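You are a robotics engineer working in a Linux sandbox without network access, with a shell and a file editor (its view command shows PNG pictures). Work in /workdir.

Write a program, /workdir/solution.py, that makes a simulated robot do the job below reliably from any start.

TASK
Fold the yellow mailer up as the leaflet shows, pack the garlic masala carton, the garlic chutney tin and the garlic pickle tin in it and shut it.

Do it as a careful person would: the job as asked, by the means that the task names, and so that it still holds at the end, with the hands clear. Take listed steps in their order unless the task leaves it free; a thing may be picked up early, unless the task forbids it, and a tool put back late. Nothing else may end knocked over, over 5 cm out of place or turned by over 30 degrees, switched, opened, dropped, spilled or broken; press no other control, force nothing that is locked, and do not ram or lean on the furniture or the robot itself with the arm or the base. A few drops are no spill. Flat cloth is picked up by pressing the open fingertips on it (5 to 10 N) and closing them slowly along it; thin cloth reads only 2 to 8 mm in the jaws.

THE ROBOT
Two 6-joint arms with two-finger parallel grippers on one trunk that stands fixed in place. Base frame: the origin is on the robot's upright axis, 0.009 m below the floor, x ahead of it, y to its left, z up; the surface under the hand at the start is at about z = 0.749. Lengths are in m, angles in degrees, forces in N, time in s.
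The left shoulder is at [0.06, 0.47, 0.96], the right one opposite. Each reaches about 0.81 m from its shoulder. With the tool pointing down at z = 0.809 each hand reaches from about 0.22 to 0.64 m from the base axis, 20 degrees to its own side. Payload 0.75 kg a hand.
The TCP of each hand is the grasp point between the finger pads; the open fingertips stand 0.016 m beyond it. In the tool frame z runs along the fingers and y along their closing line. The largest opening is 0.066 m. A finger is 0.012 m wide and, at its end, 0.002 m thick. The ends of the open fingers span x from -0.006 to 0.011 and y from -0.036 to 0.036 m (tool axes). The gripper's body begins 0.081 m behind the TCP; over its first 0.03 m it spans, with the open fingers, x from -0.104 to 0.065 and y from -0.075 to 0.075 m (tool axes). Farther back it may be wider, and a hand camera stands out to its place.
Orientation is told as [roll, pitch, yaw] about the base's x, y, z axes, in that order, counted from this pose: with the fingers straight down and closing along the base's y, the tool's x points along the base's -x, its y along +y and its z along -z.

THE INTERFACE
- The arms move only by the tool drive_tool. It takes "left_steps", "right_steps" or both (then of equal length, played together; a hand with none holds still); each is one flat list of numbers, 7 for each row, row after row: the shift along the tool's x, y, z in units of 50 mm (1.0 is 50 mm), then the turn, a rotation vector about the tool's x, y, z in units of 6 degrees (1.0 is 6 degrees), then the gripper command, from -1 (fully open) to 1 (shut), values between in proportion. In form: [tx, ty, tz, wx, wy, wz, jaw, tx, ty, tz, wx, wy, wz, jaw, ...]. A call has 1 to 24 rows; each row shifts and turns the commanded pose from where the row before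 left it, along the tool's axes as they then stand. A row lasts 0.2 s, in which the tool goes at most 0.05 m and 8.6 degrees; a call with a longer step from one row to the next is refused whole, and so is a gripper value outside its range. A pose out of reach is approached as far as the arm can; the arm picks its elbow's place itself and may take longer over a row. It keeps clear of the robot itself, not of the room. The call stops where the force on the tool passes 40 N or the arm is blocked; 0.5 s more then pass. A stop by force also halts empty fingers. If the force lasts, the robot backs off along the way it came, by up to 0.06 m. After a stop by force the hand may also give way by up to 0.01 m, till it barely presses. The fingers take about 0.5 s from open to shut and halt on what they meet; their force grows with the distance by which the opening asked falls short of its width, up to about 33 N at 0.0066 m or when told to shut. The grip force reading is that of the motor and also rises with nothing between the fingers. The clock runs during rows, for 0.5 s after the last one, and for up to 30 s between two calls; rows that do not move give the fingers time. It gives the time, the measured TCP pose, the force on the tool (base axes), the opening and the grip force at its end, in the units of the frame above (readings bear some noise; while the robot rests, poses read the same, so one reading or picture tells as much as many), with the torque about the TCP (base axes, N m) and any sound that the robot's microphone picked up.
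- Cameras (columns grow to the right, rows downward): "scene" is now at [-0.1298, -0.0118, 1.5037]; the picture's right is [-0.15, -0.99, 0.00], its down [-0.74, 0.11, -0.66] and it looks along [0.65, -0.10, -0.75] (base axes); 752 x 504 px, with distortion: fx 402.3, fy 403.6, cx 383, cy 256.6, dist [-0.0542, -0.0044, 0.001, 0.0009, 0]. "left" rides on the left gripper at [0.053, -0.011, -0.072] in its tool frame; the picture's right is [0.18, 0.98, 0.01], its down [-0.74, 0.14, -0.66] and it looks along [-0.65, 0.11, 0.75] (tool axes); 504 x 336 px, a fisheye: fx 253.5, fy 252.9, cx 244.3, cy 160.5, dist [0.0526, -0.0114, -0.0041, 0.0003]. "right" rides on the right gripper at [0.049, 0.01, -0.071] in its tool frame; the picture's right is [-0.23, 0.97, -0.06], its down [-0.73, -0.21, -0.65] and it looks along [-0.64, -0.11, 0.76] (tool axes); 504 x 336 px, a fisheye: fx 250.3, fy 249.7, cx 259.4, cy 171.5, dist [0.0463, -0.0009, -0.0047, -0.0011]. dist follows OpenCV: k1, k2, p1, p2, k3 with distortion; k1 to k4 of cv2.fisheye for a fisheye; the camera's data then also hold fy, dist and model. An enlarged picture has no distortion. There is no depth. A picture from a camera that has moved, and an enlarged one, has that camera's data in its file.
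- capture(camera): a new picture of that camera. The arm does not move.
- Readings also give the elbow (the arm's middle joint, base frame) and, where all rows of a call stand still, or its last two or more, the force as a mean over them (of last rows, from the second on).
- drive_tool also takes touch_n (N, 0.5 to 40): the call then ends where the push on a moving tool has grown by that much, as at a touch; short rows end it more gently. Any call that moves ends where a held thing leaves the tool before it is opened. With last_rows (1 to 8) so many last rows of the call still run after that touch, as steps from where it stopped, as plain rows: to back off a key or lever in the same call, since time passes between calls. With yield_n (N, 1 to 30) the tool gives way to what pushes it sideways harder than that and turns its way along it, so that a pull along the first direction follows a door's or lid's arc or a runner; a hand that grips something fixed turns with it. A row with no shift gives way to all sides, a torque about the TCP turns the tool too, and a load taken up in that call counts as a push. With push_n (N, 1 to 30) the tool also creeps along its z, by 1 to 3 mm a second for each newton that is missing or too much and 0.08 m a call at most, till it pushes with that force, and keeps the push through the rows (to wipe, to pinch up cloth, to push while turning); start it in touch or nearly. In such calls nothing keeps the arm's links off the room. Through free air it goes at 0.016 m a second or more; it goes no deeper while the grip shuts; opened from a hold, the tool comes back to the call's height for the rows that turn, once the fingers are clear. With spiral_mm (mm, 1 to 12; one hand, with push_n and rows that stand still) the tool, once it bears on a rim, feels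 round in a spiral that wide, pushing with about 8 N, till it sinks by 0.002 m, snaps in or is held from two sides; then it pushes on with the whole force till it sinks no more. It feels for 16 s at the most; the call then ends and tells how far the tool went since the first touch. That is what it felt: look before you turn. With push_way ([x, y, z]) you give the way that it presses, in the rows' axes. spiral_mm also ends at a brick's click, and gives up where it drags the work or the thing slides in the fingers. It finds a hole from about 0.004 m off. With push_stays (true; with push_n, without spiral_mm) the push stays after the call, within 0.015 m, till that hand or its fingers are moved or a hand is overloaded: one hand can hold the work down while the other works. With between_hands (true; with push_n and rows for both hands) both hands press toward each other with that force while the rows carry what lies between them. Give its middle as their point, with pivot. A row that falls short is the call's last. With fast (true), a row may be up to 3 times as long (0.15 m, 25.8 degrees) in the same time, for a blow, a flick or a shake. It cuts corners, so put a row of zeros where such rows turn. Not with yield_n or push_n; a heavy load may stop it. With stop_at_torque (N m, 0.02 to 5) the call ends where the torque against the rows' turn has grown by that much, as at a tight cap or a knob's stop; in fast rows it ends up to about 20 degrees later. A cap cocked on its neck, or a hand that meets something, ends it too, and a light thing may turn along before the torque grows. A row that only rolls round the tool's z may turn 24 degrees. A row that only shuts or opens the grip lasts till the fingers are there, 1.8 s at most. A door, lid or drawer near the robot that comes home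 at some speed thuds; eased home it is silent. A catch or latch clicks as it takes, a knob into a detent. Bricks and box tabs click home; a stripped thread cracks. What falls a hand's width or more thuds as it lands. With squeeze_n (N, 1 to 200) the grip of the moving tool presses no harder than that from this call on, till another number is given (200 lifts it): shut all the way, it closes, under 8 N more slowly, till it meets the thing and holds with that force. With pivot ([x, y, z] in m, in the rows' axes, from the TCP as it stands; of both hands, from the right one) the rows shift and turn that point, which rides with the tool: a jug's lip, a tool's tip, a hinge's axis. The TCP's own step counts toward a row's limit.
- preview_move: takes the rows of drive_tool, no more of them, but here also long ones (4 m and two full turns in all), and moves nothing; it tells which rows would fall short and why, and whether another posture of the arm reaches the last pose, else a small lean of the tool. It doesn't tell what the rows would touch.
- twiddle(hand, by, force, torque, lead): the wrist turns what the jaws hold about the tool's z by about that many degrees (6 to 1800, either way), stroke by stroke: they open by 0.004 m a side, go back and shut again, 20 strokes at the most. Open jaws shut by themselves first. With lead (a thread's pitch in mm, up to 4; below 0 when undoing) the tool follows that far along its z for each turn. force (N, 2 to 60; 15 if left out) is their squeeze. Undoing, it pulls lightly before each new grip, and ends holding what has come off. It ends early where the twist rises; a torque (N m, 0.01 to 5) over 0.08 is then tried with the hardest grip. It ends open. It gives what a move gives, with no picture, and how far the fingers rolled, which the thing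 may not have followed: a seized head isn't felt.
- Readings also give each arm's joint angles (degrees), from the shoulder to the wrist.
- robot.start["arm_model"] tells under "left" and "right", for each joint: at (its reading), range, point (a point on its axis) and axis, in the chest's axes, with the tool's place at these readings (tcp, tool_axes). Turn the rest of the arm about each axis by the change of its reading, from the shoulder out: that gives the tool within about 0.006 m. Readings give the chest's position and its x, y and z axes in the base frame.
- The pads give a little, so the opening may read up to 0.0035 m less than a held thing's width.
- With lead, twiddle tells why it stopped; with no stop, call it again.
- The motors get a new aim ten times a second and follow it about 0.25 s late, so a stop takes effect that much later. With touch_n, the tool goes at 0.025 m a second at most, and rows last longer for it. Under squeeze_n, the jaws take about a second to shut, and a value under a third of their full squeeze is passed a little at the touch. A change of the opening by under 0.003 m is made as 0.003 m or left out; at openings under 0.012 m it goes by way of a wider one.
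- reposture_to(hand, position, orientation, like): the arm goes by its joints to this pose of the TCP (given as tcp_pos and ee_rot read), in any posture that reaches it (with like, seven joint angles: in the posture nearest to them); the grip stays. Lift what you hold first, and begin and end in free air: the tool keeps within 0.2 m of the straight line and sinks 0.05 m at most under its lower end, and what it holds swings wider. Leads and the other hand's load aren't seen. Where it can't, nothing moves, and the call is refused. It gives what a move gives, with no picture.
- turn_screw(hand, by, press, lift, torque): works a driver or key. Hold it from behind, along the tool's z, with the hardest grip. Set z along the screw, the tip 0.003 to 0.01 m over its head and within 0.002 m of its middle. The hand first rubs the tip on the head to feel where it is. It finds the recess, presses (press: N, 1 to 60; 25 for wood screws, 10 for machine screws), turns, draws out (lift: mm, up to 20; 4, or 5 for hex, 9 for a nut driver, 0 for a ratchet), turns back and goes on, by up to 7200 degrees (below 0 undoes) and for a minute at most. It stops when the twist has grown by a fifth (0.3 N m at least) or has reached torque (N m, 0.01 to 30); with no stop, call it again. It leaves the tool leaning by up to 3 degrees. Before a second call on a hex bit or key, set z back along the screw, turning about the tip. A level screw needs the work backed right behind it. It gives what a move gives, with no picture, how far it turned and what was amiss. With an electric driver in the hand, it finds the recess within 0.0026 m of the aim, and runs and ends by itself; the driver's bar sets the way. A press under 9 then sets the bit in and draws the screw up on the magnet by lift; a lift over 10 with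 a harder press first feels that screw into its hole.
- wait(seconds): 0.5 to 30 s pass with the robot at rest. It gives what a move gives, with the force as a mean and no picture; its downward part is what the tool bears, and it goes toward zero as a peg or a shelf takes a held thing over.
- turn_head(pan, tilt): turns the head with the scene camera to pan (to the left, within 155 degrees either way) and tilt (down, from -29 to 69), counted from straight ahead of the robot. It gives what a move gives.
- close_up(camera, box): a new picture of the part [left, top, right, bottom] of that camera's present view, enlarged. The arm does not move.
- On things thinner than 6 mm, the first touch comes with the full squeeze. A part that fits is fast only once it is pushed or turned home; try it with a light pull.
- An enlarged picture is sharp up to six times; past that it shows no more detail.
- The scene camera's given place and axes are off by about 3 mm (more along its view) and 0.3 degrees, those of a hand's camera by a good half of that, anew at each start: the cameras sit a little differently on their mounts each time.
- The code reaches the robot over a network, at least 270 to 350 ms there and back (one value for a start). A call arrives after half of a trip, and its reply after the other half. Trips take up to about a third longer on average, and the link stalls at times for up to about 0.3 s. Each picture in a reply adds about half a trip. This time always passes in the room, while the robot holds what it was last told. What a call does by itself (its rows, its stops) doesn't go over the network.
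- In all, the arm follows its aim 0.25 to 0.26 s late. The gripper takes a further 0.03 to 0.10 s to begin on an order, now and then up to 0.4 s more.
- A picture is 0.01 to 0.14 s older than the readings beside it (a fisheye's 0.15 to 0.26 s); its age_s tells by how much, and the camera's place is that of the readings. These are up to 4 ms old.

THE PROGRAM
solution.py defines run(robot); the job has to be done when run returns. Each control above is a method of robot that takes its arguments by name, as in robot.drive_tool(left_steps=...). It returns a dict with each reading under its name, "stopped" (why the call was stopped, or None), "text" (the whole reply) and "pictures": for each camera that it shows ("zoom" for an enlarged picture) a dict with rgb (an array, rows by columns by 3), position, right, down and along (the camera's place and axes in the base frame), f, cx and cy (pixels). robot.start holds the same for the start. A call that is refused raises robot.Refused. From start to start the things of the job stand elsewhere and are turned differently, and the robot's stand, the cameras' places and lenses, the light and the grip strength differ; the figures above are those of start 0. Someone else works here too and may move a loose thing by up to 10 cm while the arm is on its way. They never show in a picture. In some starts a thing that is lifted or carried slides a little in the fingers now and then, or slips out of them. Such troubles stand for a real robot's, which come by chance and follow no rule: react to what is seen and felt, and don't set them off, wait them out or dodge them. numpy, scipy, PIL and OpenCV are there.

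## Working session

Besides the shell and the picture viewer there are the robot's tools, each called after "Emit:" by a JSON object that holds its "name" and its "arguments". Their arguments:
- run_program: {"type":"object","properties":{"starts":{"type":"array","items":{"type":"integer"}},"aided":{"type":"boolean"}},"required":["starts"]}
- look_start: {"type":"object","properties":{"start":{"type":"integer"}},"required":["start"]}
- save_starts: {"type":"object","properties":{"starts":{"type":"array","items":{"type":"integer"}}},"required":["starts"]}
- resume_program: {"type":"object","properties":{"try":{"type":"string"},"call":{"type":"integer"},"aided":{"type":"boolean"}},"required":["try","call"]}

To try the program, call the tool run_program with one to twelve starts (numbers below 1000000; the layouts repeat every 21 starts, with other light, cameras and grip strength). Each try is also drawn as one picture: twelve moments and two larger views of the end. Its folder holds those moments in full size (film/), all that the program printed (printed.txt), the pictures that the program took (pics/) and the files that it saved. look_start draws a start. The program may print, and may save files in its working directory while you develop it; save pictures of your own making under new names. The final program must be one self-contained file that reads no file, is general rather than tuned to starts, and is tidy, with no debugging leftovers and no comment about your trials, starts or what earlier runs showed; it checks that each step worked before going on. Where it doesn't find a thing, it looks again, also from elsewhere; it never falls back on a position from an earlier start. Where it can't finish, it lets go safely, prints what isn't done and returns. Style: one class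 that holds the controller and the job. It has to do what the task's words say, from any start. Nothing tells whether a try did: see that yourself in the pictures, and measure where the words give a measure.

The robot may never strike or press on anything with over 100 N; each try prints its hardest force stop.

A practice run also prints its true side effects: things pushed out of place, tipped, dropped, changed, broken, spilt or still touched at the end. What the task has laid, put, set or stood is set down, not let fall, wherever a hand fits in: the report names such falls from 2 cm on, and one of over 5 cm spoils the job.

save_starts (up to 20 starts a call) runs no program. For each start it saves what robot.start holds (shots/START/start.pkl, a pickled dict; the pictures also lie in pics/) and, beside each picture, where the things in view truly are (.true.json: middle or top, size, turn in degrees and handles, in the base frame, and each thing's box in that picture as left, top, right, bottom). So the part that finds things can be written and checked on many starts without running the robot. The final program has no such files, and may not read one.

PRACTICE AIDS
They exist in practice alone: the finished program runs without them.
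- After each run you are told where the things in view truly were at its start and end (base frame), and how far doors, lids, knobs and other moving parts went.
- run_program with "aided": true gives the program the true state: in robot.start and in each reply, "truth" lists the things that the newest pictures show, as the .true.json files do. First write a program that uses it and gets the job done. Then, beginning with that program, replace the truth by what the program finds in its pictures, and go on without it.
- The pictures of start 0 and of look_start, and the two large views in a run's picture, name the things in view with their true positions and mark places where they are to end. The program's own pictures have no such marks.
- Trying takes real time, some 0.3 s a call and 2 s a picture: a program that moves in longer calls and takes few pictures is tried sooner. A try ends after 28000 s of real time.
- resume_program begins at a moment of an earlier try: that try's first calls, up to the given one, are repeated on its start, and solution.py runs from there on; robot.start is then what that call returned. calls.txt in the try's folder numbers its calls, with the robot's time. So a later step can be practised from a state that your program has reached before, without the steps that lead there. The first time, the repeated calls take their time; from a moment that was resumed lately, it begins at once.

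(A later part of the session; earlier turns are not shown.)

```bash
cd /workdir && cat src/e_fold.py
```

```text
    # ------------------------------------------------------------------ moves on the card

    def hold(self, h, place, spots, tilts, z=0, gap=56, force=11, spin=-90):
        """Hold the mailer down with the open fingers' tips, at the first spot within reach.

        If a place is given, the mailer is brought there first.
        """
        def at(choice, height=10, out=0, push=0):
            x, y, tilt = choice
            tips = hand((x - out / 10, y + out, z + height), tilt, spin=spin)
            return self.at(h, tips, gap, (0, 0, -push))

        for _ in range(5):
            if place is not None:
                self.relocate(place)
            best = self.easiest(h, [(*spot, tilt) for spot in spots for tilt in tilts], at)
            self.go(h, at(best, 125 - z, 200 - best[1]))
            if self.look():
                self.move({h: [at(best, 100 - z, 8), at(best, 25)]}, free=True)
                self.move({h: at(best, 11)}, free=True)
                self.move({h: [at(best, 4), at(best, 4, 0, force)]}, step=3, firm=True)
                if self.look():
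                    return
                self.leave(h)
            self.home(LEFT, RIGHT)
        raise RuntimeError("the mailer does not stay under the hand")

    def leave(self, h):
        """Take a hand up off the mailer and out to its own side."""
        _, y, z = apply(inv(self.mailer), self.tips(h)[:3, 3])
        up, out = max(25, 90 - z), max(30, 215 - y * SIDE[h])
        self.move({h: self.by(h, (0, 0, 10))}, step=5)
        self.move({h: [self.by(h, (0, 0, up)), self.by(h, (-10, out, up + 40))]})

    def grab_wall(self, h):
        """Hold the finished tray by a side wall, leaning as far off the lid as the deck allows."""
        def at(lean, shift=0, gap=0, push=0):
            return self.at(h, hand(np.add((-40, 94.7, 42), shift), lean=lean), gap, (0, 0, -push))

        for _ in range(6):
            if self.on_wall == h:
                return self.look()
            best = self.easiest(h, range(30, 9, -4), at, 14)
            self.go(h, at(best, (-10, 70, 80), 34))
            if self.look():
                self.move({h: at(best, (-10, 0, 40), 34)}, free=True)
                self.move({h: at(best, gap=34)})
                self.move({h: at(best)}, still=3, squeeze_n=200)
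                self.on_wall = h
                if 6 < self.width(h) < 13:
                    self.move({h: at(best, push=8)})
                else:
                    self.free_wall()
        raise RuntimeError("the tray's wall cannot be grasped")

    def free_wall(self):
        h, self.on_wall = self.on_wall, None
        self.move({h: self.by(h)})
        self.move({h: self.by(h, gap=30)}, still=2)
        self.move({h: [self.by(h, (-12, 0, 40)), self.by(h, (-10, 140, 80))]})

    def lift_edge(self, h, name, x, y, radius, force):
        """Bend a flat panel up by the friction of the shut fingers on its free edge.

        The other hand, which holds the mailer down, pushes back.
        """
        def at(angle, out, up, push=0):
            point = x, y + radius * cos(angle) + out, radius * sin(angle) + up
            tips = self.at(h, hand(point, 7, lean=best))[0]
            return tips, 0, push * unit((holder - tips)[:3, 3] * [1, 1, 0])

        def stroke(way, step):
            self.move({h: way, other: [(holder, self.gap[other], press - 0.8 * push)
                                       for _, _, push in way]}, step, firm=True)

        other = OTHER[h]
        holder, press = self.tips(other), self.force[other]
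        best = self.easiest(h, (0, -8, -16, -24),
                            lambda lean: self.at(h, hand((x, y + radius + 25, 5), 7, lean=lean)), 8)
        for depth, more in ((4, 0), (4.5, 0.5), (3.5, 1), (5, -0.5), (2.5, 0.5), (6, 1.5), (4, 0)):
            start, push = self.slope(h, name), force + more
            self.go(h, at(0, 25, 70))
            self.move({h: at(0, 10, 20)}, free=True, squeeze_n=200)
            self.move({h: at(0, 9, 5)}, free=True)
            self.move({h: at(0, 9, -depth)}, step=3, firm=True)
            landed = apply(self.tool(h, self.joints(h)), TIP)[2] - self.mailer[2, 3]
            angles = np.linspace(0, 57, 6)[1:]
            if start < 4:
                stroke([at(0, 2, landed - 1, push)], 2)
                stroke([at(0, 0, landed + 4, push)], 1)
                stroke([at(angle, min(angle / 20, 2), landed, np.interp(angle, (36, 60), (push, 2)))
                        for angle in angles], 3)
            else:
                stroke([at(0, 2, landed - 1), at(0, -8, landed + 4)], 1.5)
                stroke([at(angle, -8, 0) for angle in angles], 3)
            stroke([at(29, 4, 0), at(29, 25, 5), at(29, 45, 55)], 12)
            self.look(h, **{name: (0, 76)})
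            if self.slope(h, name) > 17:
                return
        raise RuntimeError(f"the {h} {name} does not come up off the table")

    def pinch(self, h, name, point, toward, bend=1, spin=0, gap=40, back=50, **angles):
        """Take a panel by its faces, coming along its plane; angles bend it as the jaws shut."""
        grip, angles = hand((*point, 0), 90, toward, spin), {**self.angles(h), **angles}
        now, held = frame(name, self.angles(h)) @ grip, frame(name, angles) @ grip

        def at(off, up=0, opening=gap):
            x, y, z = apply(now, (0, 0, -off))
            z = up + max(z, 4 + abs(held[2, 1]) * gap / 2)
            return self.at(h, pose((x, y, z), held[:3, :3]), opening)

        self.go(h, at(back + 15, 25), bend)
        self.move({h: at(back)}, free=True)
        self.move({h: [at(25), at(0)]}, step=14)
        self.move({h: at(0, 0, 8)}, still=1, squeeze_n=200)
        self.move({h: self.at(h, held)}, still=2)
        self.pinched[h] = name, grip
        if self.has_card(h):
            self.expect(h, **angles)
        return self.has_card(h)

    def regrip(self, h, name, point, toward):
        """Slide the jaws along the card that they hold, and pinch it at another point."""
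        if self.has_card(h):
            self.pinched[h] = name, hand((*point, 0), 90, toward)
            held = frame(name, self.angles(h)) @ self.pinched[h][1]
            self.move({h: self.by(h, gap=16)}, still=1)
            self.move({h: self.at(h, held @ pose((0, 0, -10)), 16)}, step=10, free=True)
            self.move({h: self.at(h, held, 8)}, step=4, still=1)
            self.move({h: self.at(h, held)}, still=2)

    def has_card(self, h):
        return 0.8 < self.width(h) < 6

    def turn(self, h, mailer=None, hold=0, **goal):
        """Bend creases to these angles by the pinched panel, and slide the mailer to a pose."""
        if not self.has_card(h):
            return
        (name, grip), start = self.pinched[h], self.angles(h)
        mailer = self.mailer if mailer is None else mailer
        count = np.ceil(max([steps_between(self.mailer, mailer, 12, 4),
                             *(abs(goal[key] - start[key]) / 5 for key in goal)]))
        way = []
        for share in np.arange(1, count + 1) / count:
            angles = {key: a + (goal.get(key, a) - a) * share for key, a in start.items()}
            way.append(self.at(h, frame(name, angles) @ grip,
                               mailer=blend(self.mailer, mailer, share)))
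        self.move({h: way}, step=12, turn=8)
        self.mailer = mailer
        self.expect(h, **goal)
        if hold:
            self.wait(hold)

    def release(self, h, gap=30, back=60, away=(0, 40, 50)):
        self.move({h: self.by(h, gap=gap)}, still=1)
        self.move({h: self.by(h, (0, 0, 8), back)}, step=15)
        self.move({h: self.by(h, away)})

    def relocate(self, place, near=(25, 8)):
        """Slide the mailer to a pose, unless it is near it: by a side wall, or else by a wing."""
        for _ in range(3):
            if steps_between(self.mailer, place, *near) < 1:
                return
            h = RIGHT if heading(self.mailer) + heading(place) > self.mailer[1, 3] / 3 else LEFT
            if self.rolled(h):
                self.grab_wall(h)
                tips = inv(self.mailer) @ self.tips(h)
                self.move({h: [(blend(self.mailer, place, share) @ tips, 0, np.zeros(3))
                               for share in (0, 0.5, 1)]}, step=10, turn=3)
                self.mailer = place
                self.free_wall()
            else:
                self.pinch(h, "wing", (205, 120), 30, gap=30)
                self.turn(h, place)
                self.release(h, away=(0, 90, 20))
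            self.look()

    # ------------------------------------------------------------------ the steps of the job

    def survey(self):
        """Find the mailer, the table and the leaflet, and calibrate both arms on the blank."""
        self.home(LEFT, RIGHT)
        self.find_blank()
        self.find_table()
        self.find_leaflet()
        for h in SIDE:
            self.calibrate(h)

    def ear_reach(self, h):
        tips = frame("back_ear", {"back": 9, "back_ear": 45}) @ hand((103, 120, 0), 90, 60)
        q = self.solve(h, self.at(h, tips)[0], -1)
        return min(*(q - JOINT_RANGE[0]), *(JOINT_RANGE[1] - q))

    def make_room(self):
        front, back = sorted(SIDE, key=self.ear_reach)
        flat, middle = self.work_place(back, 340, 20, 5, True), self.work_place(front, 340, 0, 0)
        beside = sorted((-155 * SIDE[back], 250 * SIDE[back]))
        self.find_goods(*GOODS)
        self.set_aside(GOODS, [
            (self.mailer, 270, *beside), (flat, 280, *beside), (flat, 65, -235, 235),
            (self.work_place(front, 395, 70, -24), 65,
             *sorted((-235 * SIDE[front], 290 * SIDE[front]))),
            (middle, 999, -235, 235), (middle, 30, -325, 325)])

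    def attempts(self, h, name, least, count=3):
        """Count the attempts at a fold, until it is seen to stay bent by the least angle."""
        for attempt in range(count):
            if self.angles(h)[name] < least:
                yield attempt
        if self.angles(h)[name] < least:
            raise RuntimeError(f"the {name.replace('_', ' ')} panel does not stay folded")

    def raise_wall(self, h, wall):
        """Fold the back or the front wall up, with one of its ears as a handle."""
        ahead, ear = (1 if wall == "back" else -1), wall + "_ear"
        places = [self.work_place(h, 340, 20, 5, True),
                  self.work_place(OTHER[h] if wall == "back" else h, 395, 70, -24),
                  self.work_place(h, 340, 0, 0)]
        start, end = places[:2] if wall == "back" else places[1:]
        for _ in self.attempts(h, wall, 72, 4):
            spots = [(90, 90), (160, 70)] if self.angles(h)["back"] < 10 else []
            self.hold(OTHER[h], start if wall == "front" else None,
                      [*spots, (10 * ahead, 153), (10 * ahead, 195)], (14, 27, 36))
            if self.slope(h, ear) < 17:
                self.lift_edge(h, ear, 88 * ahead, 95, 56, 4)
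            now, far = self.angles(h), wall == "back" and self.ear_reach(h) < 1
            raised = {wall: max(now[wall], 4.5 + 4.5 * ahead),
                      ear: max(now[ear], 49.5 - 4.5 * ahead - 0.6 * now[wall])}
            self.pinch(h, ear, (103 * ahead, 120),
                       *((115, 1) if far else (96 - 36 * ahead, -ahead)), **raised)
            self.leave(OTHER[h])
            self.home(OTHER[h])
            if wall == "back":
                self.turn(h, start)
            if not far:
                self.turn(h, **{wall: 70, ear: 20})
                self.turn(h, **{wall: 110, ear: 0})
                self.turn(h, **{wall: 140, ear: -24})
                self.turn(h, end)
                self.turn(h, hold=15, **{wall: 148})
                self.turn(h, **{wall: 86, ear: 5})
            self.release(h)
            self.look(h, **{wall: (0, 100)})

    def fold_ears(self, h):
        self.hold(OTHER[h], self.work_place(h, 340, 0, 0), [(0, 153)], [27])
        for ear in ("back_ear", "front_ear"):
            for attempt in self.attempts(h, ear, 68):
                wall = self.angles(h)["back"]
                if ear == "back_ear":
                    self.pinch(h, ear, (101, 128), 58, -1, back=55)
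                    self.turn(h, back_ear=40)
                    self.turn(h, back_ear=70, back=min(wall, 75))
                else:
                    self.pinch(h, ear, (-101, 125), 180, back=40)
                self.turn(h, hold=15, **{ear: 136 + 6 * attempt})
                self.turn(h, **{ear: 82})
                self.turn(h, back=wall)
                self.release(h, back=35, away=(-10, 50, 50))
                self.look(h, **{ear: (-8, 100)})
        self.leave(OTHER[h])

    def crease_side(self, h):
        """Soften the creases at the foot and the top of an outer wall.

        The jaws reach over the inner wall's own crease, lest it give way instead of the top one.
        """
        self.hold(OTHER[h], self.work_place(h, 340, 0, 0), [(-10, 36)], [5], gap=20, spin=-160)
        for _ in range(4):
            if self.slope(h, "inner") < 17:
                self.lift_edge(h, "inner", 0, 165, 63, 3.5)
            top = max(self.slope(h, "inner"), 42) - self.angles(h)["outer"]
            self.pinch(h, "inner", (-5, 210), 100, back=45, top=top, inner=0)
            self.turn(h, outer=45, top=30)
            self.turn(h, hold=6, outer=86, top=10)
            self.turn(h, outer=48, top=25)
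            self.regrip(h, "top", (-10, 164.5), 110)
            self.turn(h, hold=8, outer=28, top=74)
            self.turn(h, outer=34, top=46)
            held = self.has_card(h)
            self.release(h, gap=22, back=75, away=(0, 60, 10))
            self.look(h, SIDE_SHAPES)
            if held and self.angles(h)["outer"] > 20:
                return self.leave(OTHER[h])
        raise RuntimeError(f"the {h} outer wall does not come up")

    def gather(self, h):
        """Draw the front and the back wall upright, by pressing on the ears of one side."""
        now = self.angles(h)

        def at(share, up, push=0):
            angles = {**now, **{wall: now[wall] + (91 - now[wall]) * share
                                for wall in ("back", "front")}}
            ends = []
            for ear, ahead in (("back_ear", 1), ("front_ear", -1)):
                rim = np.array([(ahead * np.interp(y, (95, 127, 151), (121.5, 119, 106)), y, 0)
                                for y in range(100, 150)])
                nearest = abs(apply(frame(ear, now), rim)[:, 0] - 33 * ahead).argmin()
                ends.append(apply(frame(ear, angles), rim[nearest]))
            y = unit(ends[0] - ends[1])
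            x = unit(np.cross(y, [0, -sin(5), -cos(5)]))
            tips = pose(np.mean(ends, 0) + [0, 0, up], np.c_[x, y, np.cross(x, y)])
            return self.at(h, tips, norm(ends[0] - ends[1]) - 2, (0, 0, -push))

        self.move({h: at(0, 30)}, free=True)
        self.move({h: at(0, 10)}, free=True)
        self.move({h: [at(0, 1), at(0, -2, 8)]}, step=3)
        for share in (0.5, 1):
            self.move({h: at(share, -3, 8)}, still=1)

    def rolling(self, h, outer, curl, push=0, shift=(0, 0, 0)):
        """The target at which the leading finger lies on a side wall that is rolled so far."""
        top, slope = min(90, 0.85 * curl), outer + curl
        panel = frame("inner", {"outer": outer, "top": top, "inner": curl - top})
        tilt = np.interp(slope, (90, 150, 185, 230), (30, 26, 24, 0))
        point = apply(panel, (-16, np.interp(slope, (150, 200), (210, 216)), -2))
        if slope < 73:
            point = apply(panel, (-16, 228, -1.5)) + [0, 1 - 18 * cos(73), -18 * sin(73)]
        gap = min(62, (102 - point[1]) / cos(tilt)) if slope > 175 else 62
        force = push * np.array([0, -sin(max(slope, 73)) * (slope < 180), cos(max(slope, 73))])
        return self.at(h, hand(point + shift, tilt, lean=17) @ pose((0, gap / 2, 0)), gap, force)

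    def push_over(self, h):
        """Push a side wall up with the leading finger, and curl it in between the fingers."""
        now = self.angles(h)
        start = min(now["outer"], 90), min(now["top"] + now["inner"], 150), 0
        far, near = ((0, 40, 50), (0, 25, 0)) if sum(start) < 125 else ((0, 8, 100), (0, 7, 12))
        self.go(h, self.rolling(h, *start, far))
        self.move({h: self.rolling(h, *start, near)}, free=True)
        stages = np.maximum(start, [start, (70, 56, 1), (84, 70, 1.5), (88, 88, 2), (89, 105, 3),
                                    (90, 125, 3), (90, 145, 2), (90, 168, 0)])
        self.move({h: [self.rolling(h, *stage) for a, b in zip(stages, stages[1:])
                       for stage in np.linspace(a, b, 4)]}, step=6)
        self.expect(h, outer=90, top=90, inner=90, back=89, front=89, back_ear=90, front_ear=90)

    def astride(self, h, z, gap=0, push=0, y=94.7, tilt=0):
        """The target at which the fingers stand on both sides of a side wall."""
        return self.at(h, hand((-16, y, z), tilt, lean=18), gap, (0, 0, -push))

    def close_wall(self, h, height, clicks):
        """Squeeze a rolled wall flat and work its tabs home, till so many clicks are heard.

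        As the hand rocks and sinks from its height, it draws the inner wall down.
        """
        def rock(*stages, **options):
            self.move({h: [self.astride(h, z, 0, push, tilt=tilt) for z, push, tilt in stages]},
                      step=2, turn=1.5, still=3, firm=True, **options)

        self.move({h: self.astride(h, height)}, still=4, squeeze_n=8)
        rock((height, 0, 0), squeeze_n=200)
        for up in range(3, 9):
            if self.width(h) > 11:
                rock((height + up, 0, 7), (height - 2, 4, 0))
        for z in np.arange(height - 3, 2, -2).clip(11):
            rock((z, 8, 5), squeeze_n=8)
            rock((z, 8, 5), squeeze_n=200)
            rock((z, 8, -5))
            if self.clicks >= clicks:
                break
        rock((z, 5, 0))

    def rolled(self, h):
        now = self.angles(h)
        return now["outer"] > 80 and now["top"] + now["inner"] > 160

    def roll_side(self, h):
        """Roll a side wall up and in over the ears, till its tabs click into the base."""
        other, clicks = OTHER[h], self.clicks + 2
        if self.rolled(other):
            self.grab_wall(other)
        else:
            self.go(other, self.at(other, hand((-15, 200, 125), 5, spin=-90), 60))
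            self.look()
            self.gather(other)
        for height in (14, 34, 40):
            stayed = self.rolled(h)
            self.push_over(h)
            self.close_wall(h, 14 if stayed else height, clicks)
            locked = stayed or self.clicks >= clicks
            if locked and not self.on_wall:
                self.leave(other)
            gap, y = (36, 90) if locked else (OPEN, 86)
            self.move({h: self.astride(h, 12, gap, y=y)}, still=2)
            self.move({h: self.astride(h, 80, gap, y=y)})
            self.leave(h)
            self.look(h, SIDE_SHAPES)
            if locked:
                break
        if not (locked and self.rolled(h)):
            raise RuntimeError(f"the {h} inner wall's tabs do not click home")
        if self.on_wall:
            self.free_wall()
        self.hold(h, None, [(-25, 93)], [1], 62.5, gap=40, force=19)
        self.wait(4)
        self.leave(h)
        self.look()

    def fold_wing(self, h):
        self.relocate(self.work_place(RIGHT, 362, 0, -7 * (1 - SIDE[h])), (16, 5))
        self.grab_wall(OTHER[h])
        for attempt in self.attempts(h, "wing", 80):
            self.pinch(h, "wing", (213, 125), 0, gap=26, back=45)
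            self.turn(h, hold=15, wing=152 + 4 * attempt)
            self.turn(h, wing=90)
            self.release(h, gap=24, back=45, away=(0, 110, 20))
            self.look(h, flap=(-24, 12), wing=(0, 110))
        if h == LEFT:
            self.free_wall()

    def fold_flap(self):
        self.grab_wall(LEFT)
        for _ in self.attempts(RIGHT, "flap", 40):
            self.pinch(RIGHT, "flap", (287, 45), 48, spin=180, gap=30)
            self.turn(RIGHT, hold=10, flap=100)
            self.turn(RIGHT, flap=56)
            self.release(RIGHT, gap=24, away=(0, 50, 50))
            self.look(flap=(-20, 80))

    def cupping(self, lid, flap, radius, lean, slack=0, push=0, up=0):
        """The target at which one finger lies on the tuck flap and the other behind the lid."""
        angles = {"back": 90, "lid": lid, "flap": flap}
        point = apply(frame("flap", angles), (244.8 + radius, 20, -1.5))
        gap = min(OPEN, (radius * sin(flap) + 1.5 - 1.5 * cos(flap) + slack) / cos(lid - lean))
        tips = pose(point, rot("y", -lean)) @ hand((gap / 2, 0, up), 21, spin=-90)
        return self.at(RIGHT, tips, gap, (0, 0, -push))

    def pressing(self, lid, lean=0, gap=60, push=3):
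        """The target at which the fingertips lie on the lid near its front edge."""
        point = apply(frame("lid", {"back": 90, "lid": lid}), (210, 20, -1.5))
        tips = pose(point, rot("y", -lean)) @ hand((-gap / 2, 0, 0), 18, spin=-90)
        return self.at(RIGHT, tips, gap, (0, 0, -push))

    def shut_lid(self):
        """Squeeze the flap against the lid, lower both into the tray and press the lid home."""
        def cup(*stages):
            self.move({RIGHT: [self.cupping(*stage) for a, b in zip(stages, stages[1:])
                               for stage in np.linspace(a, b, 5)]}, step=4)

        self.grab_wall(LEFT)
        lid, flap = self.angles(RIGHT)["lid"], self.angles(RIGHT)["flap"]
        self.go(RIGHT, self.at(RIGHT, hand((0, 200, 250), 21, spin=-90), 60))
        for up in (30, 8):
            self.move({RIGHT: self.cupping(lid, flap, 46, lid, 20, 0, up)}, free=True)
        cup((lid, flap, 46, lid, 14, 0), (0, 75, 46, 0, 10, 1), (0, 95, 46, 0, 5, 3),
            (0, 115, 44, 0, 3, 4), (0, 132, 42, 0, 0, 3), (0, 147, 42, 0, 0, 0))
        self.free_wall()
        cup((0, 147, 42, 0, 0, 4), (15, 147, 42, 15, 0, 8), (30, 147, 42, 30, 0, 8),
            (45, 145, 42, 38, 0, 5), (60, 135, 37, 37, 0, 4), (72, 112, 33, 36, 0, 4))
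        self.move({RIGHT: [self.pressing(74, 20, 48), self.pressing(77)]}, step=4, turn=4)
        for _ in range(3):
            self.move({RIGHT: [self.pressing(84, push=4), self.pressing(90, push=6),
                               self.pressing(91, push=14)]}, step=3, still=5)
            self.leave(RIGHT)
            self.wait(5)
            self.expect(RIGHT, lid=90, flap=90)
            self.look(lid=(30, 94))
            if self.angles(RIGHT)["lid"] > 86:
                return
            self.move({RIGHT: self.pressing(self.angles(RIGHT)["lid"] - 25, push=0)}, free=True)
        raise RuntimeError("the lid does not stay shut")

    def steps(self):
        second, first = sorted(SIDE, key=self.ear_reach)
        return [("setting the goods aside", self.make_room),
                ("raising the back wall", self.raise_wall, first, "back"),
                ("raising the front wall", self.raise_wall, second, "front"),
                *((f"folding the {h} ears in", self.fold_ears, h) for h in (second, first)),
                *(step for h in (first, second)
                  for step in ((f"raising the {h} outer wall", self.crease_side, h),
                               (f"rolling the {h} inner wall in", self.roll_side, h))),
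                *((f"packing the {name}", self.pack, name) for name in GOODS),
                *((f"folding the {h} wing", self.fold_wing, h) for h in SIDE),
                ("folding the tuck flap", self.fold_flap),
                ("shutting the lid", self.shut_lid)]

    def let_go(self):
        """Set down what is carried, open the hands and take them clear, the busy one first."""
        self.on_wall = None
        for h in (self.busy, OTHER[self.busy]):
            if norm(self.joints(h)[:3] - HOME) > 5:
                if abs(self.joints(h) - self.want[h]).max() > 10:
                    self.restart(h)
                if self.gap[h] == 0 and self.width(h) > 35:
                    drop = (self.mailer - self.tips(h))[2, 3] + 9
                    self.move({h: self.by(h, (0, 0, drop))}, step=5, firm=True, touch_n=18)
                self.move({h: self.by(h, gap=min(OPEN, self.width(h) + 16))}, still=3, firm=True)
                self.move({h: self.by(h, (0, 0, 10), 45)}, step=8, firm=True)
                self.leave(h)
                self.home(h)

    def take_stock(self):
        """Measure the folds anew that have been bent since the last look."""
        ranges = np.sort([self.folds, self.seen_folds], 0).T.clip(0, 92).astype(int) + [-4, 8]
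        bent = {h: {name: ranges[part(name, side)] for name in PANELS
                    if np.ptp(ranges[part(name, side)]) > 16} for h, side in SIDE.items()}
        h = max(SIDE, key=lambda h: len(bent[h]))
        others = {name: span for name, span in bent[h].items() if name not in SIDE_SHAPES[0]}
        self.look(h, *[SIDE_SHAPES] * (len(others) < len(bent[h])), **others)

    def run(self):
        """Do the steps in their order; one that fails is begun anew with the hands clear."""
        todo, troubles = [("the whole job", self.survey)], 0
        while todo and troubles < 5:
            name, step, *arguments = todo[0]
            try:
                step(*arguments)
                todo = self.steps() if step == self.survey else todo[1:]
            except (RuntimeError, self.robot.Refused) as trouble:
                print(f"Trouble with {name}: {trouble}.")
                troubles += 1
                with suppress(RuntimeError, self.robot.Refused):
                    self.let_go()
                    self.take_stock()
        if todo:
            print(f"Not done: {', '.join(step[0] for step in todo)}.")
        try:
            self.let_go()
        except (RuntimeError, self.robot.Refused) as trouble:
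            print(f"The hands are not clear: {trouble}.")


def run(robot):
    MailerJob(robot).run()
```

```bash
cd /workdir && cat src/a_head.py src/b_arm.py
```

```text
"""Fold a roll-end mailer from its flat blank, pack three goods in it and shut it.

Lengths are in mm, angles in degrees and forces in N. The mailer's frame has its origin in the
middle of the base panel, x toward the lid and z up. Moves on the mailer are written for the left
hand and mirrored for the right one. Card springs back, so each crease is folded far beyond its
right angle, held there and eased back.
"""
from contextlib import suppress

import cv2
import numpy as np
from numpy.linalg import inv, norm
from scipy.ndimage import map_coordinates
from scipy.optimize import least_squares
from scipy.spatial.transform import Rotation

LEFT, RIGHT = "left", "right"
SIDE = {LEFT: 1, RIGHT: -1}
OTHER = {LEFT: RIGHT, RIGHT: LEFT}

# The robot. Its deck reaches out to DECK[0] and up to DECK[1].
DOWN = np.diag([-1.0, 1.0, -1.0])
SHOULDER = {h: np.array([60.0, 470.0 * side, 960.0]) for h, side in SIDE.items()}
UPPER_ARM, FOREARM, WRIST = np.array([59.55, 0.0, 300.0]), 300.0, 199.7
TIP = np.array([2.5, 0.0, 16.0])
DECK = (178, 833)
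OPEN = 66
HOME = (5, -20, 125)
JOINT_RANGE = np.array([[-175, -104, 12, -175, -105, -175], [175, 70, 165, 175, 126, 175]])
JOINT_STIFFNESS = np.array([43, 265, 227, 10, 37, 10.4])
FINGER_EDGES = np.array([[(-8.9, 35.0, -3.45), (-2.5, 33.25, 14.55)],
                         [(-1.0, 33.05, 16.45), (6.7, 33.05, 16.45)],
                         [(8.4, 36.0, 14.55), (12.1, 43.5, -3.45)]])
FINGER_BALLS = np.array([(2, 2, 10, 7), (1, 7, -6, 13), (-1, 13, -28, 21), (-2, 14, -56, 30)])
HAND_BALLS = np.array([(0, -55, -90, 24), (0, 55, -90, 24), (0, -22, -90, 30), (0, 22, -90, 30),
                       (51, 0, -72, 20), (-45, 0, -100, 22), (-85, 0, -110, 33),
                       (0, 0, -130, 40), (0, 0, -165, 40)])

# The goods in the order of packing: colour channel, rough size, corner of the tray, hand's lean.
CARTON = "masala carton"
GOODS = {"pickle tin": (2, (48, 48, 24), (1, -1), 25),
         "chutney tin": (1, (52, 52, 21), (-1, -1), 0),
         CARTON: (0, (48, 75, 20), (0, 1), 10)}

# The blank's panels: parent, distance and direction of the crease, outline on the left half.
EAR = [(121.5, 95), (119, 127), (106, 151), (69.5, 151), (65.8, 147.5), (65.8, 95)]
SLOT = [(19.5, 88.8), (19.5, 93.8), (45, 93.8), (45, 88.8)]
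PANELS = {
    "base": (None, 0, 0, [(61.5, 98.1), (-61.5, 98.1)]),
    "back": ("base", 61.5, 0, [(124.8, 95), (61.5, 95)]),
    "front": ("base", 61.5, 180, [(-61.5, 95), (-124, 95), (-124, 11), (-116, 8), (-113, 1)]),
    "lid": ("back", 124.8, 0, [(244.8, 87), (124.8, 87)]),
    "flap": ("lid", 244.8, 0, [(300.3, 62), (298.8, 69.7), (294.4, 76.1), (288, 80.5),
                               (280, 82), (244.8, 82)]),
    "wing": ("lid", 87, 90, [(237.5, 87), (217, 140), (176.5, 140), (150, 122), (139, 112),
                             (131, 100), (127, 87)]),
    "back_ear": ("back", 95, 90, EAR),
    "front_ear": ("front", 95, 90, [(-x, y) for x, y in EAR[::-1]]),
    "outer": ("base", 98.1, 90, [(61.5, 98.1), (61.5, 161.3), (-61.5, 161.3), (-61.5, 98.1)]),
    "top": ("outer", 161.3, 90, [(58.5, 161.3), (58.5, 168.1), (-58.5, 168.1), (-58.5, 161.3)]),
    "inner": ("top", 168.1, 90, [(58.5, 168.1), (55.5, 228), (-55.5, 228), (-58.5, 168.1)]),
}
PARTS = [(name, side) for name, panel in PANELS.items() for side in (1, -1)
         if side == 1 or panel[2] == 90]

# A side wall is either rolled in or has sprung back some way.
SIDE_SHAPES = [dict(outer=90, top=90, inner=90)] + [
    dict(outer=outer, top=curl / 2, inner=curl / 2)
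    for outer in range(0, 66, 5) for curl in range(0, 125, 8)]


def cos(angle):
    return np.cos(np.radians(angle))


def sin(angle):
    return np.sin(np.radians(angle))


def bearing(x, y):
    return np.degrees(np.arctan2(y, x))


def unit(vectors):
    return vectors / (norm(vectors, axis=-1, keepdims=True) + 1e-9)


def rot(axis, angle):
    c, s = cos(angle), sin(angle)
    return np.array({"x": [[1, 0, 0], [0, c, -s], [0, s, c]],
                     "y": [[c, 0, s], [0, 1, 0], [-s, 0, c]],
                     "z": [[c, -s, 0], [s, c, 0], [0, 0, 1]]}[axis])


def to_turn(matrix):
    return Rotation.from_matrix(matrix).as_rotvec(degrees=True)


def from_turn(vector):
    return Rotation.from_rotvec(vector, degrees=True).as_matrix()


def pose(position=(0, 0, 0), axes=np.eye(3)):
    matrix = np.eye(4)
    matrix[:3, :3], matrix[:3, 3] = axes, position
    return matrix


def apply(matrix, points):
    return np.asarray(points) @ matrix[:3, :3].T + matrix[:3, 3]


def heading(matrix):
    return bearing(*matrix[:2, 0])


def nudge(change, pivot=np.zeros(3)):
    """The rigid motion that turns by change[3:6] about the pivot and shifts by change[:3]."""
    axes = from_turn(change[3:6])
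    return pose(pivot - axes @ pivot + change[:3], axes)


def difference(a, b):
    """Shift and turn from pose a to pose b."""
    return np.r_[b[:3, 3] - a[:3, 3], to_turn(b[:3, :3] @ a[:3, :3].T)]


def blend(a, b, share):
    return nudge(difference(a, b) * share, a[:3, 3]) @ a


def steps_between(a, b, step, turn):
    change = difference(a, b)
    return max(norm(change[:3]) / step, norm(change[3:]) / turn, 0.1)


def hand(point=(0, 0, 0), tilt=0, toward=90, spin=0, lean=0):
    """Fingertips at a point: spun, tilted toward a direction, then leaned toward the front."""
    axes = rot("y", -lean) @ rot("z", toward - 90) @ rot("x", -tilt) @ rot("z", spin)
    return pose(point, axes @ DOWN)


def forward(h, q):
    """The tool's pose and the elbow's place at these joint angles."""
    axes = rot("z", -SIDE[h] * q[0]) @ rot("y", q[1])
    elbow = SHOULDER[h] + axes @ UPPER_ARM
    axes = axes @ rot("y", q[2])
    wrist = elbow + axes[:, 2] * FOREARM
    axes = axes @ rot("z", -SIDE[h] * q[3]) @ rot("y", q[4]) @ rot("z", -SIDE[h] * q[5])
    return pose(wrist + axes[:, 2] * WRIST, axes), elbow


def inverse(h, tool, bend):
    """Joint angles for a tool pose, with the wrist bent down (bend 1) or up (bend -1)."""
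    x, y, z = tool[:3, 3] - tool[:3, 2] * WRIST - SHOULDER[h]
    far, slope, upper = norm([x, y, z]), bearing(z, np.hypot(x, y)), norm(UPPER_ARM)

    def corner(a, b):
        return np.degrees(np.arccos(np.clip((a * a + far * far - b * b) / (2 * a * far), -1, 1)))

    shoulder = slope - corner(upper, FOREARM) - bearing(UPPER_ARM[2], UPPER_ARM[0])
    forearm = slope + corner(FOREARM, upper)
    rest = bend * (rot("z", bearing(x, y)) @ rot("y", forearm)).T @ tool[:3, :3]
    return np.array([-SIDE[h] * bearing(x, y), shoulder, forearm - shoulder,
                     -SIDE[h] * bearing(rest[0, 2], rest[1, 2]),
                     bend * np.degrees(np.arccos(np.clip(bend * rest[2, 2], -1, 1))),
                     -SIDE[h] * bearing(-rest[2, 0], rest[2, 1])])


def crease(name, side, angle):
    """The motion of a panel against its parent."""
    _, distance, direction, _ = PANELS[name]
    along = rot("z", direction * side)
    axes = along @ rot("y", -angle) @ along.T
    return pose(distance * (along[:, 0] - axes @ along[:, 0]), axes)


def frame(name, angles):
    """The motion of a left or middle panel from its place in the flat blank."""
    if name == "base":
        return np.eye(4)
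    return frame(PANELS[name][0], angles) @ crease(name, 1, angles.get(name, 0))


def part(name, side):
    return PARTS.index((name, side if PANELS[name][2] == 90 else 1))


def project(view, points):
    seen = apply(inv(view["pose"]), points)
    flat = seen[..., :2] / np.maximum(seen[..., 2:], 1)
    if "dist" in view:
        radius = norm(flat, axis=-1, keepdims=True) + 1e-9
        if view["model"] == "fisheye":
            angle = np.arctan(radius)
            flat *= angle / radius * np.polyval([*view["dist"][::-1], 1], angle ** 2)
        else:
            flat *= np.polyval([*view["dist"][1::-1], 1], np.minimum(radius ** 2, 2.5))
    return flat * [view["f"], view.get("fy", view["f"])] + [view["cx"], view["cy"]]


def sample(image, pixels):
    return map_coordinates(image, [pixels[..., 1], pixels[..., 0]], order=1, cval=np.nan)


def find_edges(image, pixels, normals, reach):
    """How far along each normal the picture darkens most, and by what share it does."""
    offsets = np.linspace(-reach, reach, 41)
    line = pixels[:, None] + normals[:, None] * offsets[:, None]
    light, dark = sample(image, line - normals[:, None]), sample(image, line + normals[:, None])
    drop = np.nan_to_num(light - dark)
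    best = np.arange(len(pixels)), (drop * (1 - 0.3 * (offsets / reach) ** 2)).argmax(1)
    return offsets[best[1]], drop[best] / (np.nan_to_num(light[best]) + 0.5)


class MailerJob:
    """The arms' controller, the perception and the steps of the job."""

    def __init__(self, robot):
        self.robot = robot
        self.reply = robot.start
        self.clicks = 0
        self.aim, self.want, self.force, self.sliding, self.adrift = {}, {}, {}, {}, set()
        self.gap = {h: OPEN for h in SIDE}
        self.droop = {h: np.zeros(6) for h in SIDE}
        for h in SIDE:
            self.restart(h)
        self.errors = {h: np.zeros((3, 6)) for h in SIDE}  # of the joints, the stand, the camera
        self.pinched, self.on_wall, self.busy = {}, None, LEFT
        self.mailer = pose((330, 0, 745))
        self.folds, self.seen_folds = np.zeros((2, len(PARTS)))
        self.goods = {}
        self.scene = self.table = self.leaflet = None
        self.build_blank()

    # ------------------------------------------------------------------ the arms

    def reading(self, h):
        axes = Rotation.from_euler("xyz", self.reply[h + "_ee_rot"], degrees=True).as_matrix()
        return pose(np.array(self.reply[h + "_tcp_pos"]) * 1e3, axes @ DOWN)

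    def joints(self, h):
        return inverse(h, self.reading(h), 1 if self.reply[h + "_joint angles"][-2] > 0 else -1)

    def width(self, h):
        return self.reply[h + "_gripper_width"] * 1e3

    def bend(self, h):
        return 1 if self.want[h][4] > 0 else -1

    def tool(self, h, q):
        """Where the tool truly is when the joints read q."""
        joints, stand, _ = self.errors[h]
        return nudge(stand, SHOULDER[h]) @ forward(h, q + joints)[0]

    def solve(self, h, tips, bend=None):
        """The joint readings that truly bring the fingertips to a pose."""
        joints, stand, _ = self.errors[h]
        tool = inv(nudge(stand, SHOULDER[h])) @ tips @ pose(-TIP)
        return inverse(h, tool, bend or self.bend(h)) - joints

    def tips(self, h):
        return self.tool(h, self.want[h]) @ pose(TIP)

    def at(self, h, tips, gap=0, force=(0, 0, 0), mailer=None):
        """A target (pose, opening, force) from one in the mailer's frame."""
        mirror = np.diag([1, SIDE[h], 1, 1])
        place = (self.mailer if mailer is None else mailer) @ mirror
        return place @ tips @ mirror, gap, place[:3, :3] @ force

    def by(self, h, shift=(0, 0, 0), back=0, gap=None):
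        """The present target, shifted in the mailer's axes and drawn back along the fingers."""
        shift = self.mailer[:3, :3] @ (np.array(shift) * [1, SIDE[h], 1])
        tips = pose(shift) @ self.tips(h) @ pose((0, 0, -back))
        return tips, self.gap[h] if gap is None else gap, np.zeros(3)

    def balls(self, h, q, gap):
        """Centres and radii of balls that cover the fingers, the hand and the forearm."""
        fingers = [(FINGER_BALLS + [0, gap / 2, 0, 0]) * [1, side, 1, 1] for side in (1, -1)]
        balls, tool = np.vstack([*fingers, HAND_BALLS]), self.tool(h, q)
        forearm = np.linspace(apply(tool, (0, 0, -WRIST)), forward(h, q)[1], 9)
        return np.vstack([apply(tool, balls[:, :3]), forearm]), np.r_[balls[:, 3], [36] * 9]

    def margin(self, h, tips, gap=OPEN, bend=1):
        """How far a pose keeps from the joints' ends, the deck, the table and the leaflet."""
        q = self.solve(h, tips, bend)
        centres, radii = self.balls(h, q, gap)
        rooms = [(centres[:, ::2] - DECK).max(1), centres[:, 2] - self.mailer[2, 3] + 10]
        if self.leaflet is not None:
            x, y, z = apply(inv(self.leaflet), centres).T
            rooms.append(np.maximum(0.25 * z - x, abs(y) - 230))
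        return min((q - JOINT_RANGE[0]).min(), (JOINT_RANGE[1] - q).min(), abs(q[4]) - 12,
                   (np.array(rooms) - radii).min())

    def easiest(self, h, options, target, enough=4):
        """The first option whose target keeps enough margin, or else the one that keeps most."""
        return max(options, key=lambda option: min(self.margin(h, *target(option)[:2]), enough))

    def move(self, ways, step=25, turn=6, **options):
        """Take each hand along straight lines through its targets."""
        ways = {h: way if isinstance(way, list) else [way] for h, way in ways.items()}
        now, plan = {h: (self.tips(h), self.gap[h], self.force[h]) for h in ways}, []
        for k in range(max(map(len, ways.values()))):
            goal = {h: way[min(k, len(way) - 1)] for h, way in ways.items()}
            count = np.ceil(max(max(steps_between(now[h][0], goal[h][0], step, turn),
                                    norm(goal[h][2] - now[h][2]) / 2) for h in ways))
            for share in np.arange(1, count + 1) / count:
                plan.append({h: (self.solve(h, blend(now[h][0], goal[h][0], share)),
                                 *(a + (b - a) * share for a, b in zip(now[h][1:], goal[h][1:])))
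                             for h in ways})
            now = goal
        self.play(plan, **options)

    def swing(self, ways, gap=None):
        """Take each arm through its postures, along straight lines of the joint angles."""
        paths = {h: [self.want[h]] for h in ways}
        for h, path in paths.items():
            if h in self.adrift:
                self.droop[h] = np.zeros(6)
                self.restart(h)
                with suppress(self.robot.Refused):
                    self.anchor(h)
            for q in ways[h]:
                tools = [forward(h, p)[0] for p in np.linspace(path[-1], q, 9)]
                count = max(8 * max(steps_between(a, b, 42, 7.8) for a, b in zip(tools, tools[1:])),
                            abs(q - path[-1]).max() / 14)
                path += list(np.linspace(path[-1], q, int(count) + 2)[1:])
        self.play([{h: (path[min(k, len(path) - 1)], self.gap[h] if gap is None else gap,
                        np.zeros(3)) for h, path in paths.items()}
                   for k in range(1, max(map(len, paths.values())))])

    def command(self, h, q, force):
        """The pose to ask of the soft joints so that they reach q and push with the force."""
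        self.sliding[h] = np.clip(self.sliding[h] + (q - self.want[h]) / 0.08, -1, 1)
        load = 0.2 + 0.5 * sin(q[1] + 11) + 0.25 * sin(q[1] + q[2])
        friction = np.array([0.15, load, 0.37, 0.22, 0.2, 0.18]) * self.sliding[h]
        sag = np.array([0, load + 0.17, 0.25, 0, 0.15, 0]) + self.droop[h]
        push = np.zeros(6)
        if force.any():
            ends = np.array([apply(forward(h, q + d)[0], TIP) for d in np.eye(7, 6) * 0.01])
            torque = (ends[:6] - ends[6]) / np.radians(0.01) @ force / 1e3
            push = np.degrees(torque / JOINT_STIFFNESS)
        return forward(h, q + friction - sag + push)[0]

    def play(self, plan, still=0, free=False, firm=False, **options):
        """Drive through a plan of (joints, opening, force).

        With free, the plan ends in free air, and the joints' droop is learnt from it. With firm,
        a stop by force is no mishap. A call that ends early resets the aim of both arms.
        """
        hands = list(plan[0])
        self.busy = hands[0]
        for _ in range(4):
            if self.send(self.rows(plan), still, options):
                break
            holders = {h: (self.want[h], self.gap[h], self.force[h])
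                       for h in SIDE if self.force[h].any()}
            for h in SIDE:
                self.restart(h)
            if self.reply["stopped"] and "held thing" not in self.reply["text"]:
                if firm:
                    return
                raise RuntimeError(f"the {hands[0]} hand has met something")
            off = [sum(norm(row[h][0] - self.want[h]) for h in hands) for row in plan]
            plan = [{**holders, **row} for row in plan[np.argmin(off) + 1:] or plan[-1:]]
        for h in hands:
            lag = self.joints(h) - self.want[h]
            if abs(lag).max() > 25:
                raise RuntimeError(f"the {h} arm does not follow")
            if free:
                lag[3::2] *= sin(self.want[h][4]) ** 2
                self.droop[h] = np.clip(self.droop[h] + 0.7 * np.clip(lag, -1, 1), -1.5, 1.5)
                if abs(lag[:3]).max() > 1.2:
                    self.adrift.add(h)

    def restart(self, h):
        """Go on from where an arm has come to rest; its aim is then only known roughly."""
        self.want[h], self.force[h], self.sliding[h] = self.joints(h), np.zeros(3), np.zeros(6)
        self.aim[h] = self.command(h, self.want[h], self.force[h])
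        self.adrift.add(h)

    def anchor(self, h):
        """Tell an arm its aim outright, whereas rows only add to the last aim."""
        turn = Rotation.from_matrix(self.aim[h][:3, :3] @ DOWN).as_euler("xyz", degrees=True)
        self.reply = self.robot.reposture_to(
            hand=h, position=(self.aim[h][:3, 3] / 1e3).tolist(), orientation=turn.tolist(),
            like=np.insert(self.want[h], 2, 0).tolist())
        self.adrift.discard(h)

    def rows(self, plan):
        rows = {h: [] for h in plan[0]}
        for entry in plan:
            goals, count = {}, 0
            for h, (q, gap, force) in entry.items():
                goals[h] = self.command(h, q, force)
                count = max(count, steps_between(self.aim[h], goals[h], 48, 8.4),
                            abs(q - self.want[h]).max() / 14)
                self.want[h], self.gap[h], self.force[h] = q, gap, force
            for h, goal in goals.items():
                for left in np.arange(np.ceil(count), 0, -1):
                    aim = blend(self.aim[h], goal, 1 / left)
                    change, self.aim[h] = inv(self.aim[h]) @ aim, aim
                    rows[h].append([*change[:3, 3] / 50, *to_turn(change[:3, :3]) / 6,
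                                    np.clip(1 - 2 * self.gap[h] / OPEN, -1, 1)])
        return rows

    def send(self, rows, still, options):
        """Play rows in as many calls as they take; false if one of them ended early."""
        rows = {h: np.array(some + [[0] * 6 + some[-1][6:]] * still) for h, some in rows.items()}
        for k in range(0, max(map(len, rows.values())), 24):
            steps = {h + "_steps": some[k:k + 24].ravel().tolist() for h, some in rows.items()}
            self.reply = self.robot.drive_tool(**steps, **options)
            self.clicks += str(self.reply.get("heard")).count("click")
            if self.reply["stopped"] or any(words in self.reply["text"]
                                            for words in ("out of reach", "held thing")):
                return False
        return True

    def wait(self, seconds):
        self.reply = self.robot.wait(seconds=seconds)

    def home(self, *hands):
        away = [h for h in hands if norm(self.want[h][:3] - HOME) > 1]
        if away:
            self.swing({h: [np.r_[HOME, self.want[h][3:]]] for h in away})

    def go(self, h, target, bend=1):
        """Travel to a target in free air; the wrist makes its large turns at home."""
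        q, gap = self.solve(h, target[0], bend), target[1]
        way = [np.r_[HOME, self.want[h][3:]], np.r_[HOME, q[3:]], q]
        if bend != self.bend(h):
            across = np.r_[HOME, 0, 25 * bend, (q[5] + self.want[h][5]) / 2]
            self.swing({h: [way.pop(0), across * [1, 1, 1, 1, -1, 1]]}, gap)
            self.want[h], self.aim[h] = across, forward(h, across)[0]
            self.anchor(h)
        elif abs(q - self.want[h])[3:].max() < 50:
            way = [q]
        self.swing({h: way}, gap)
```

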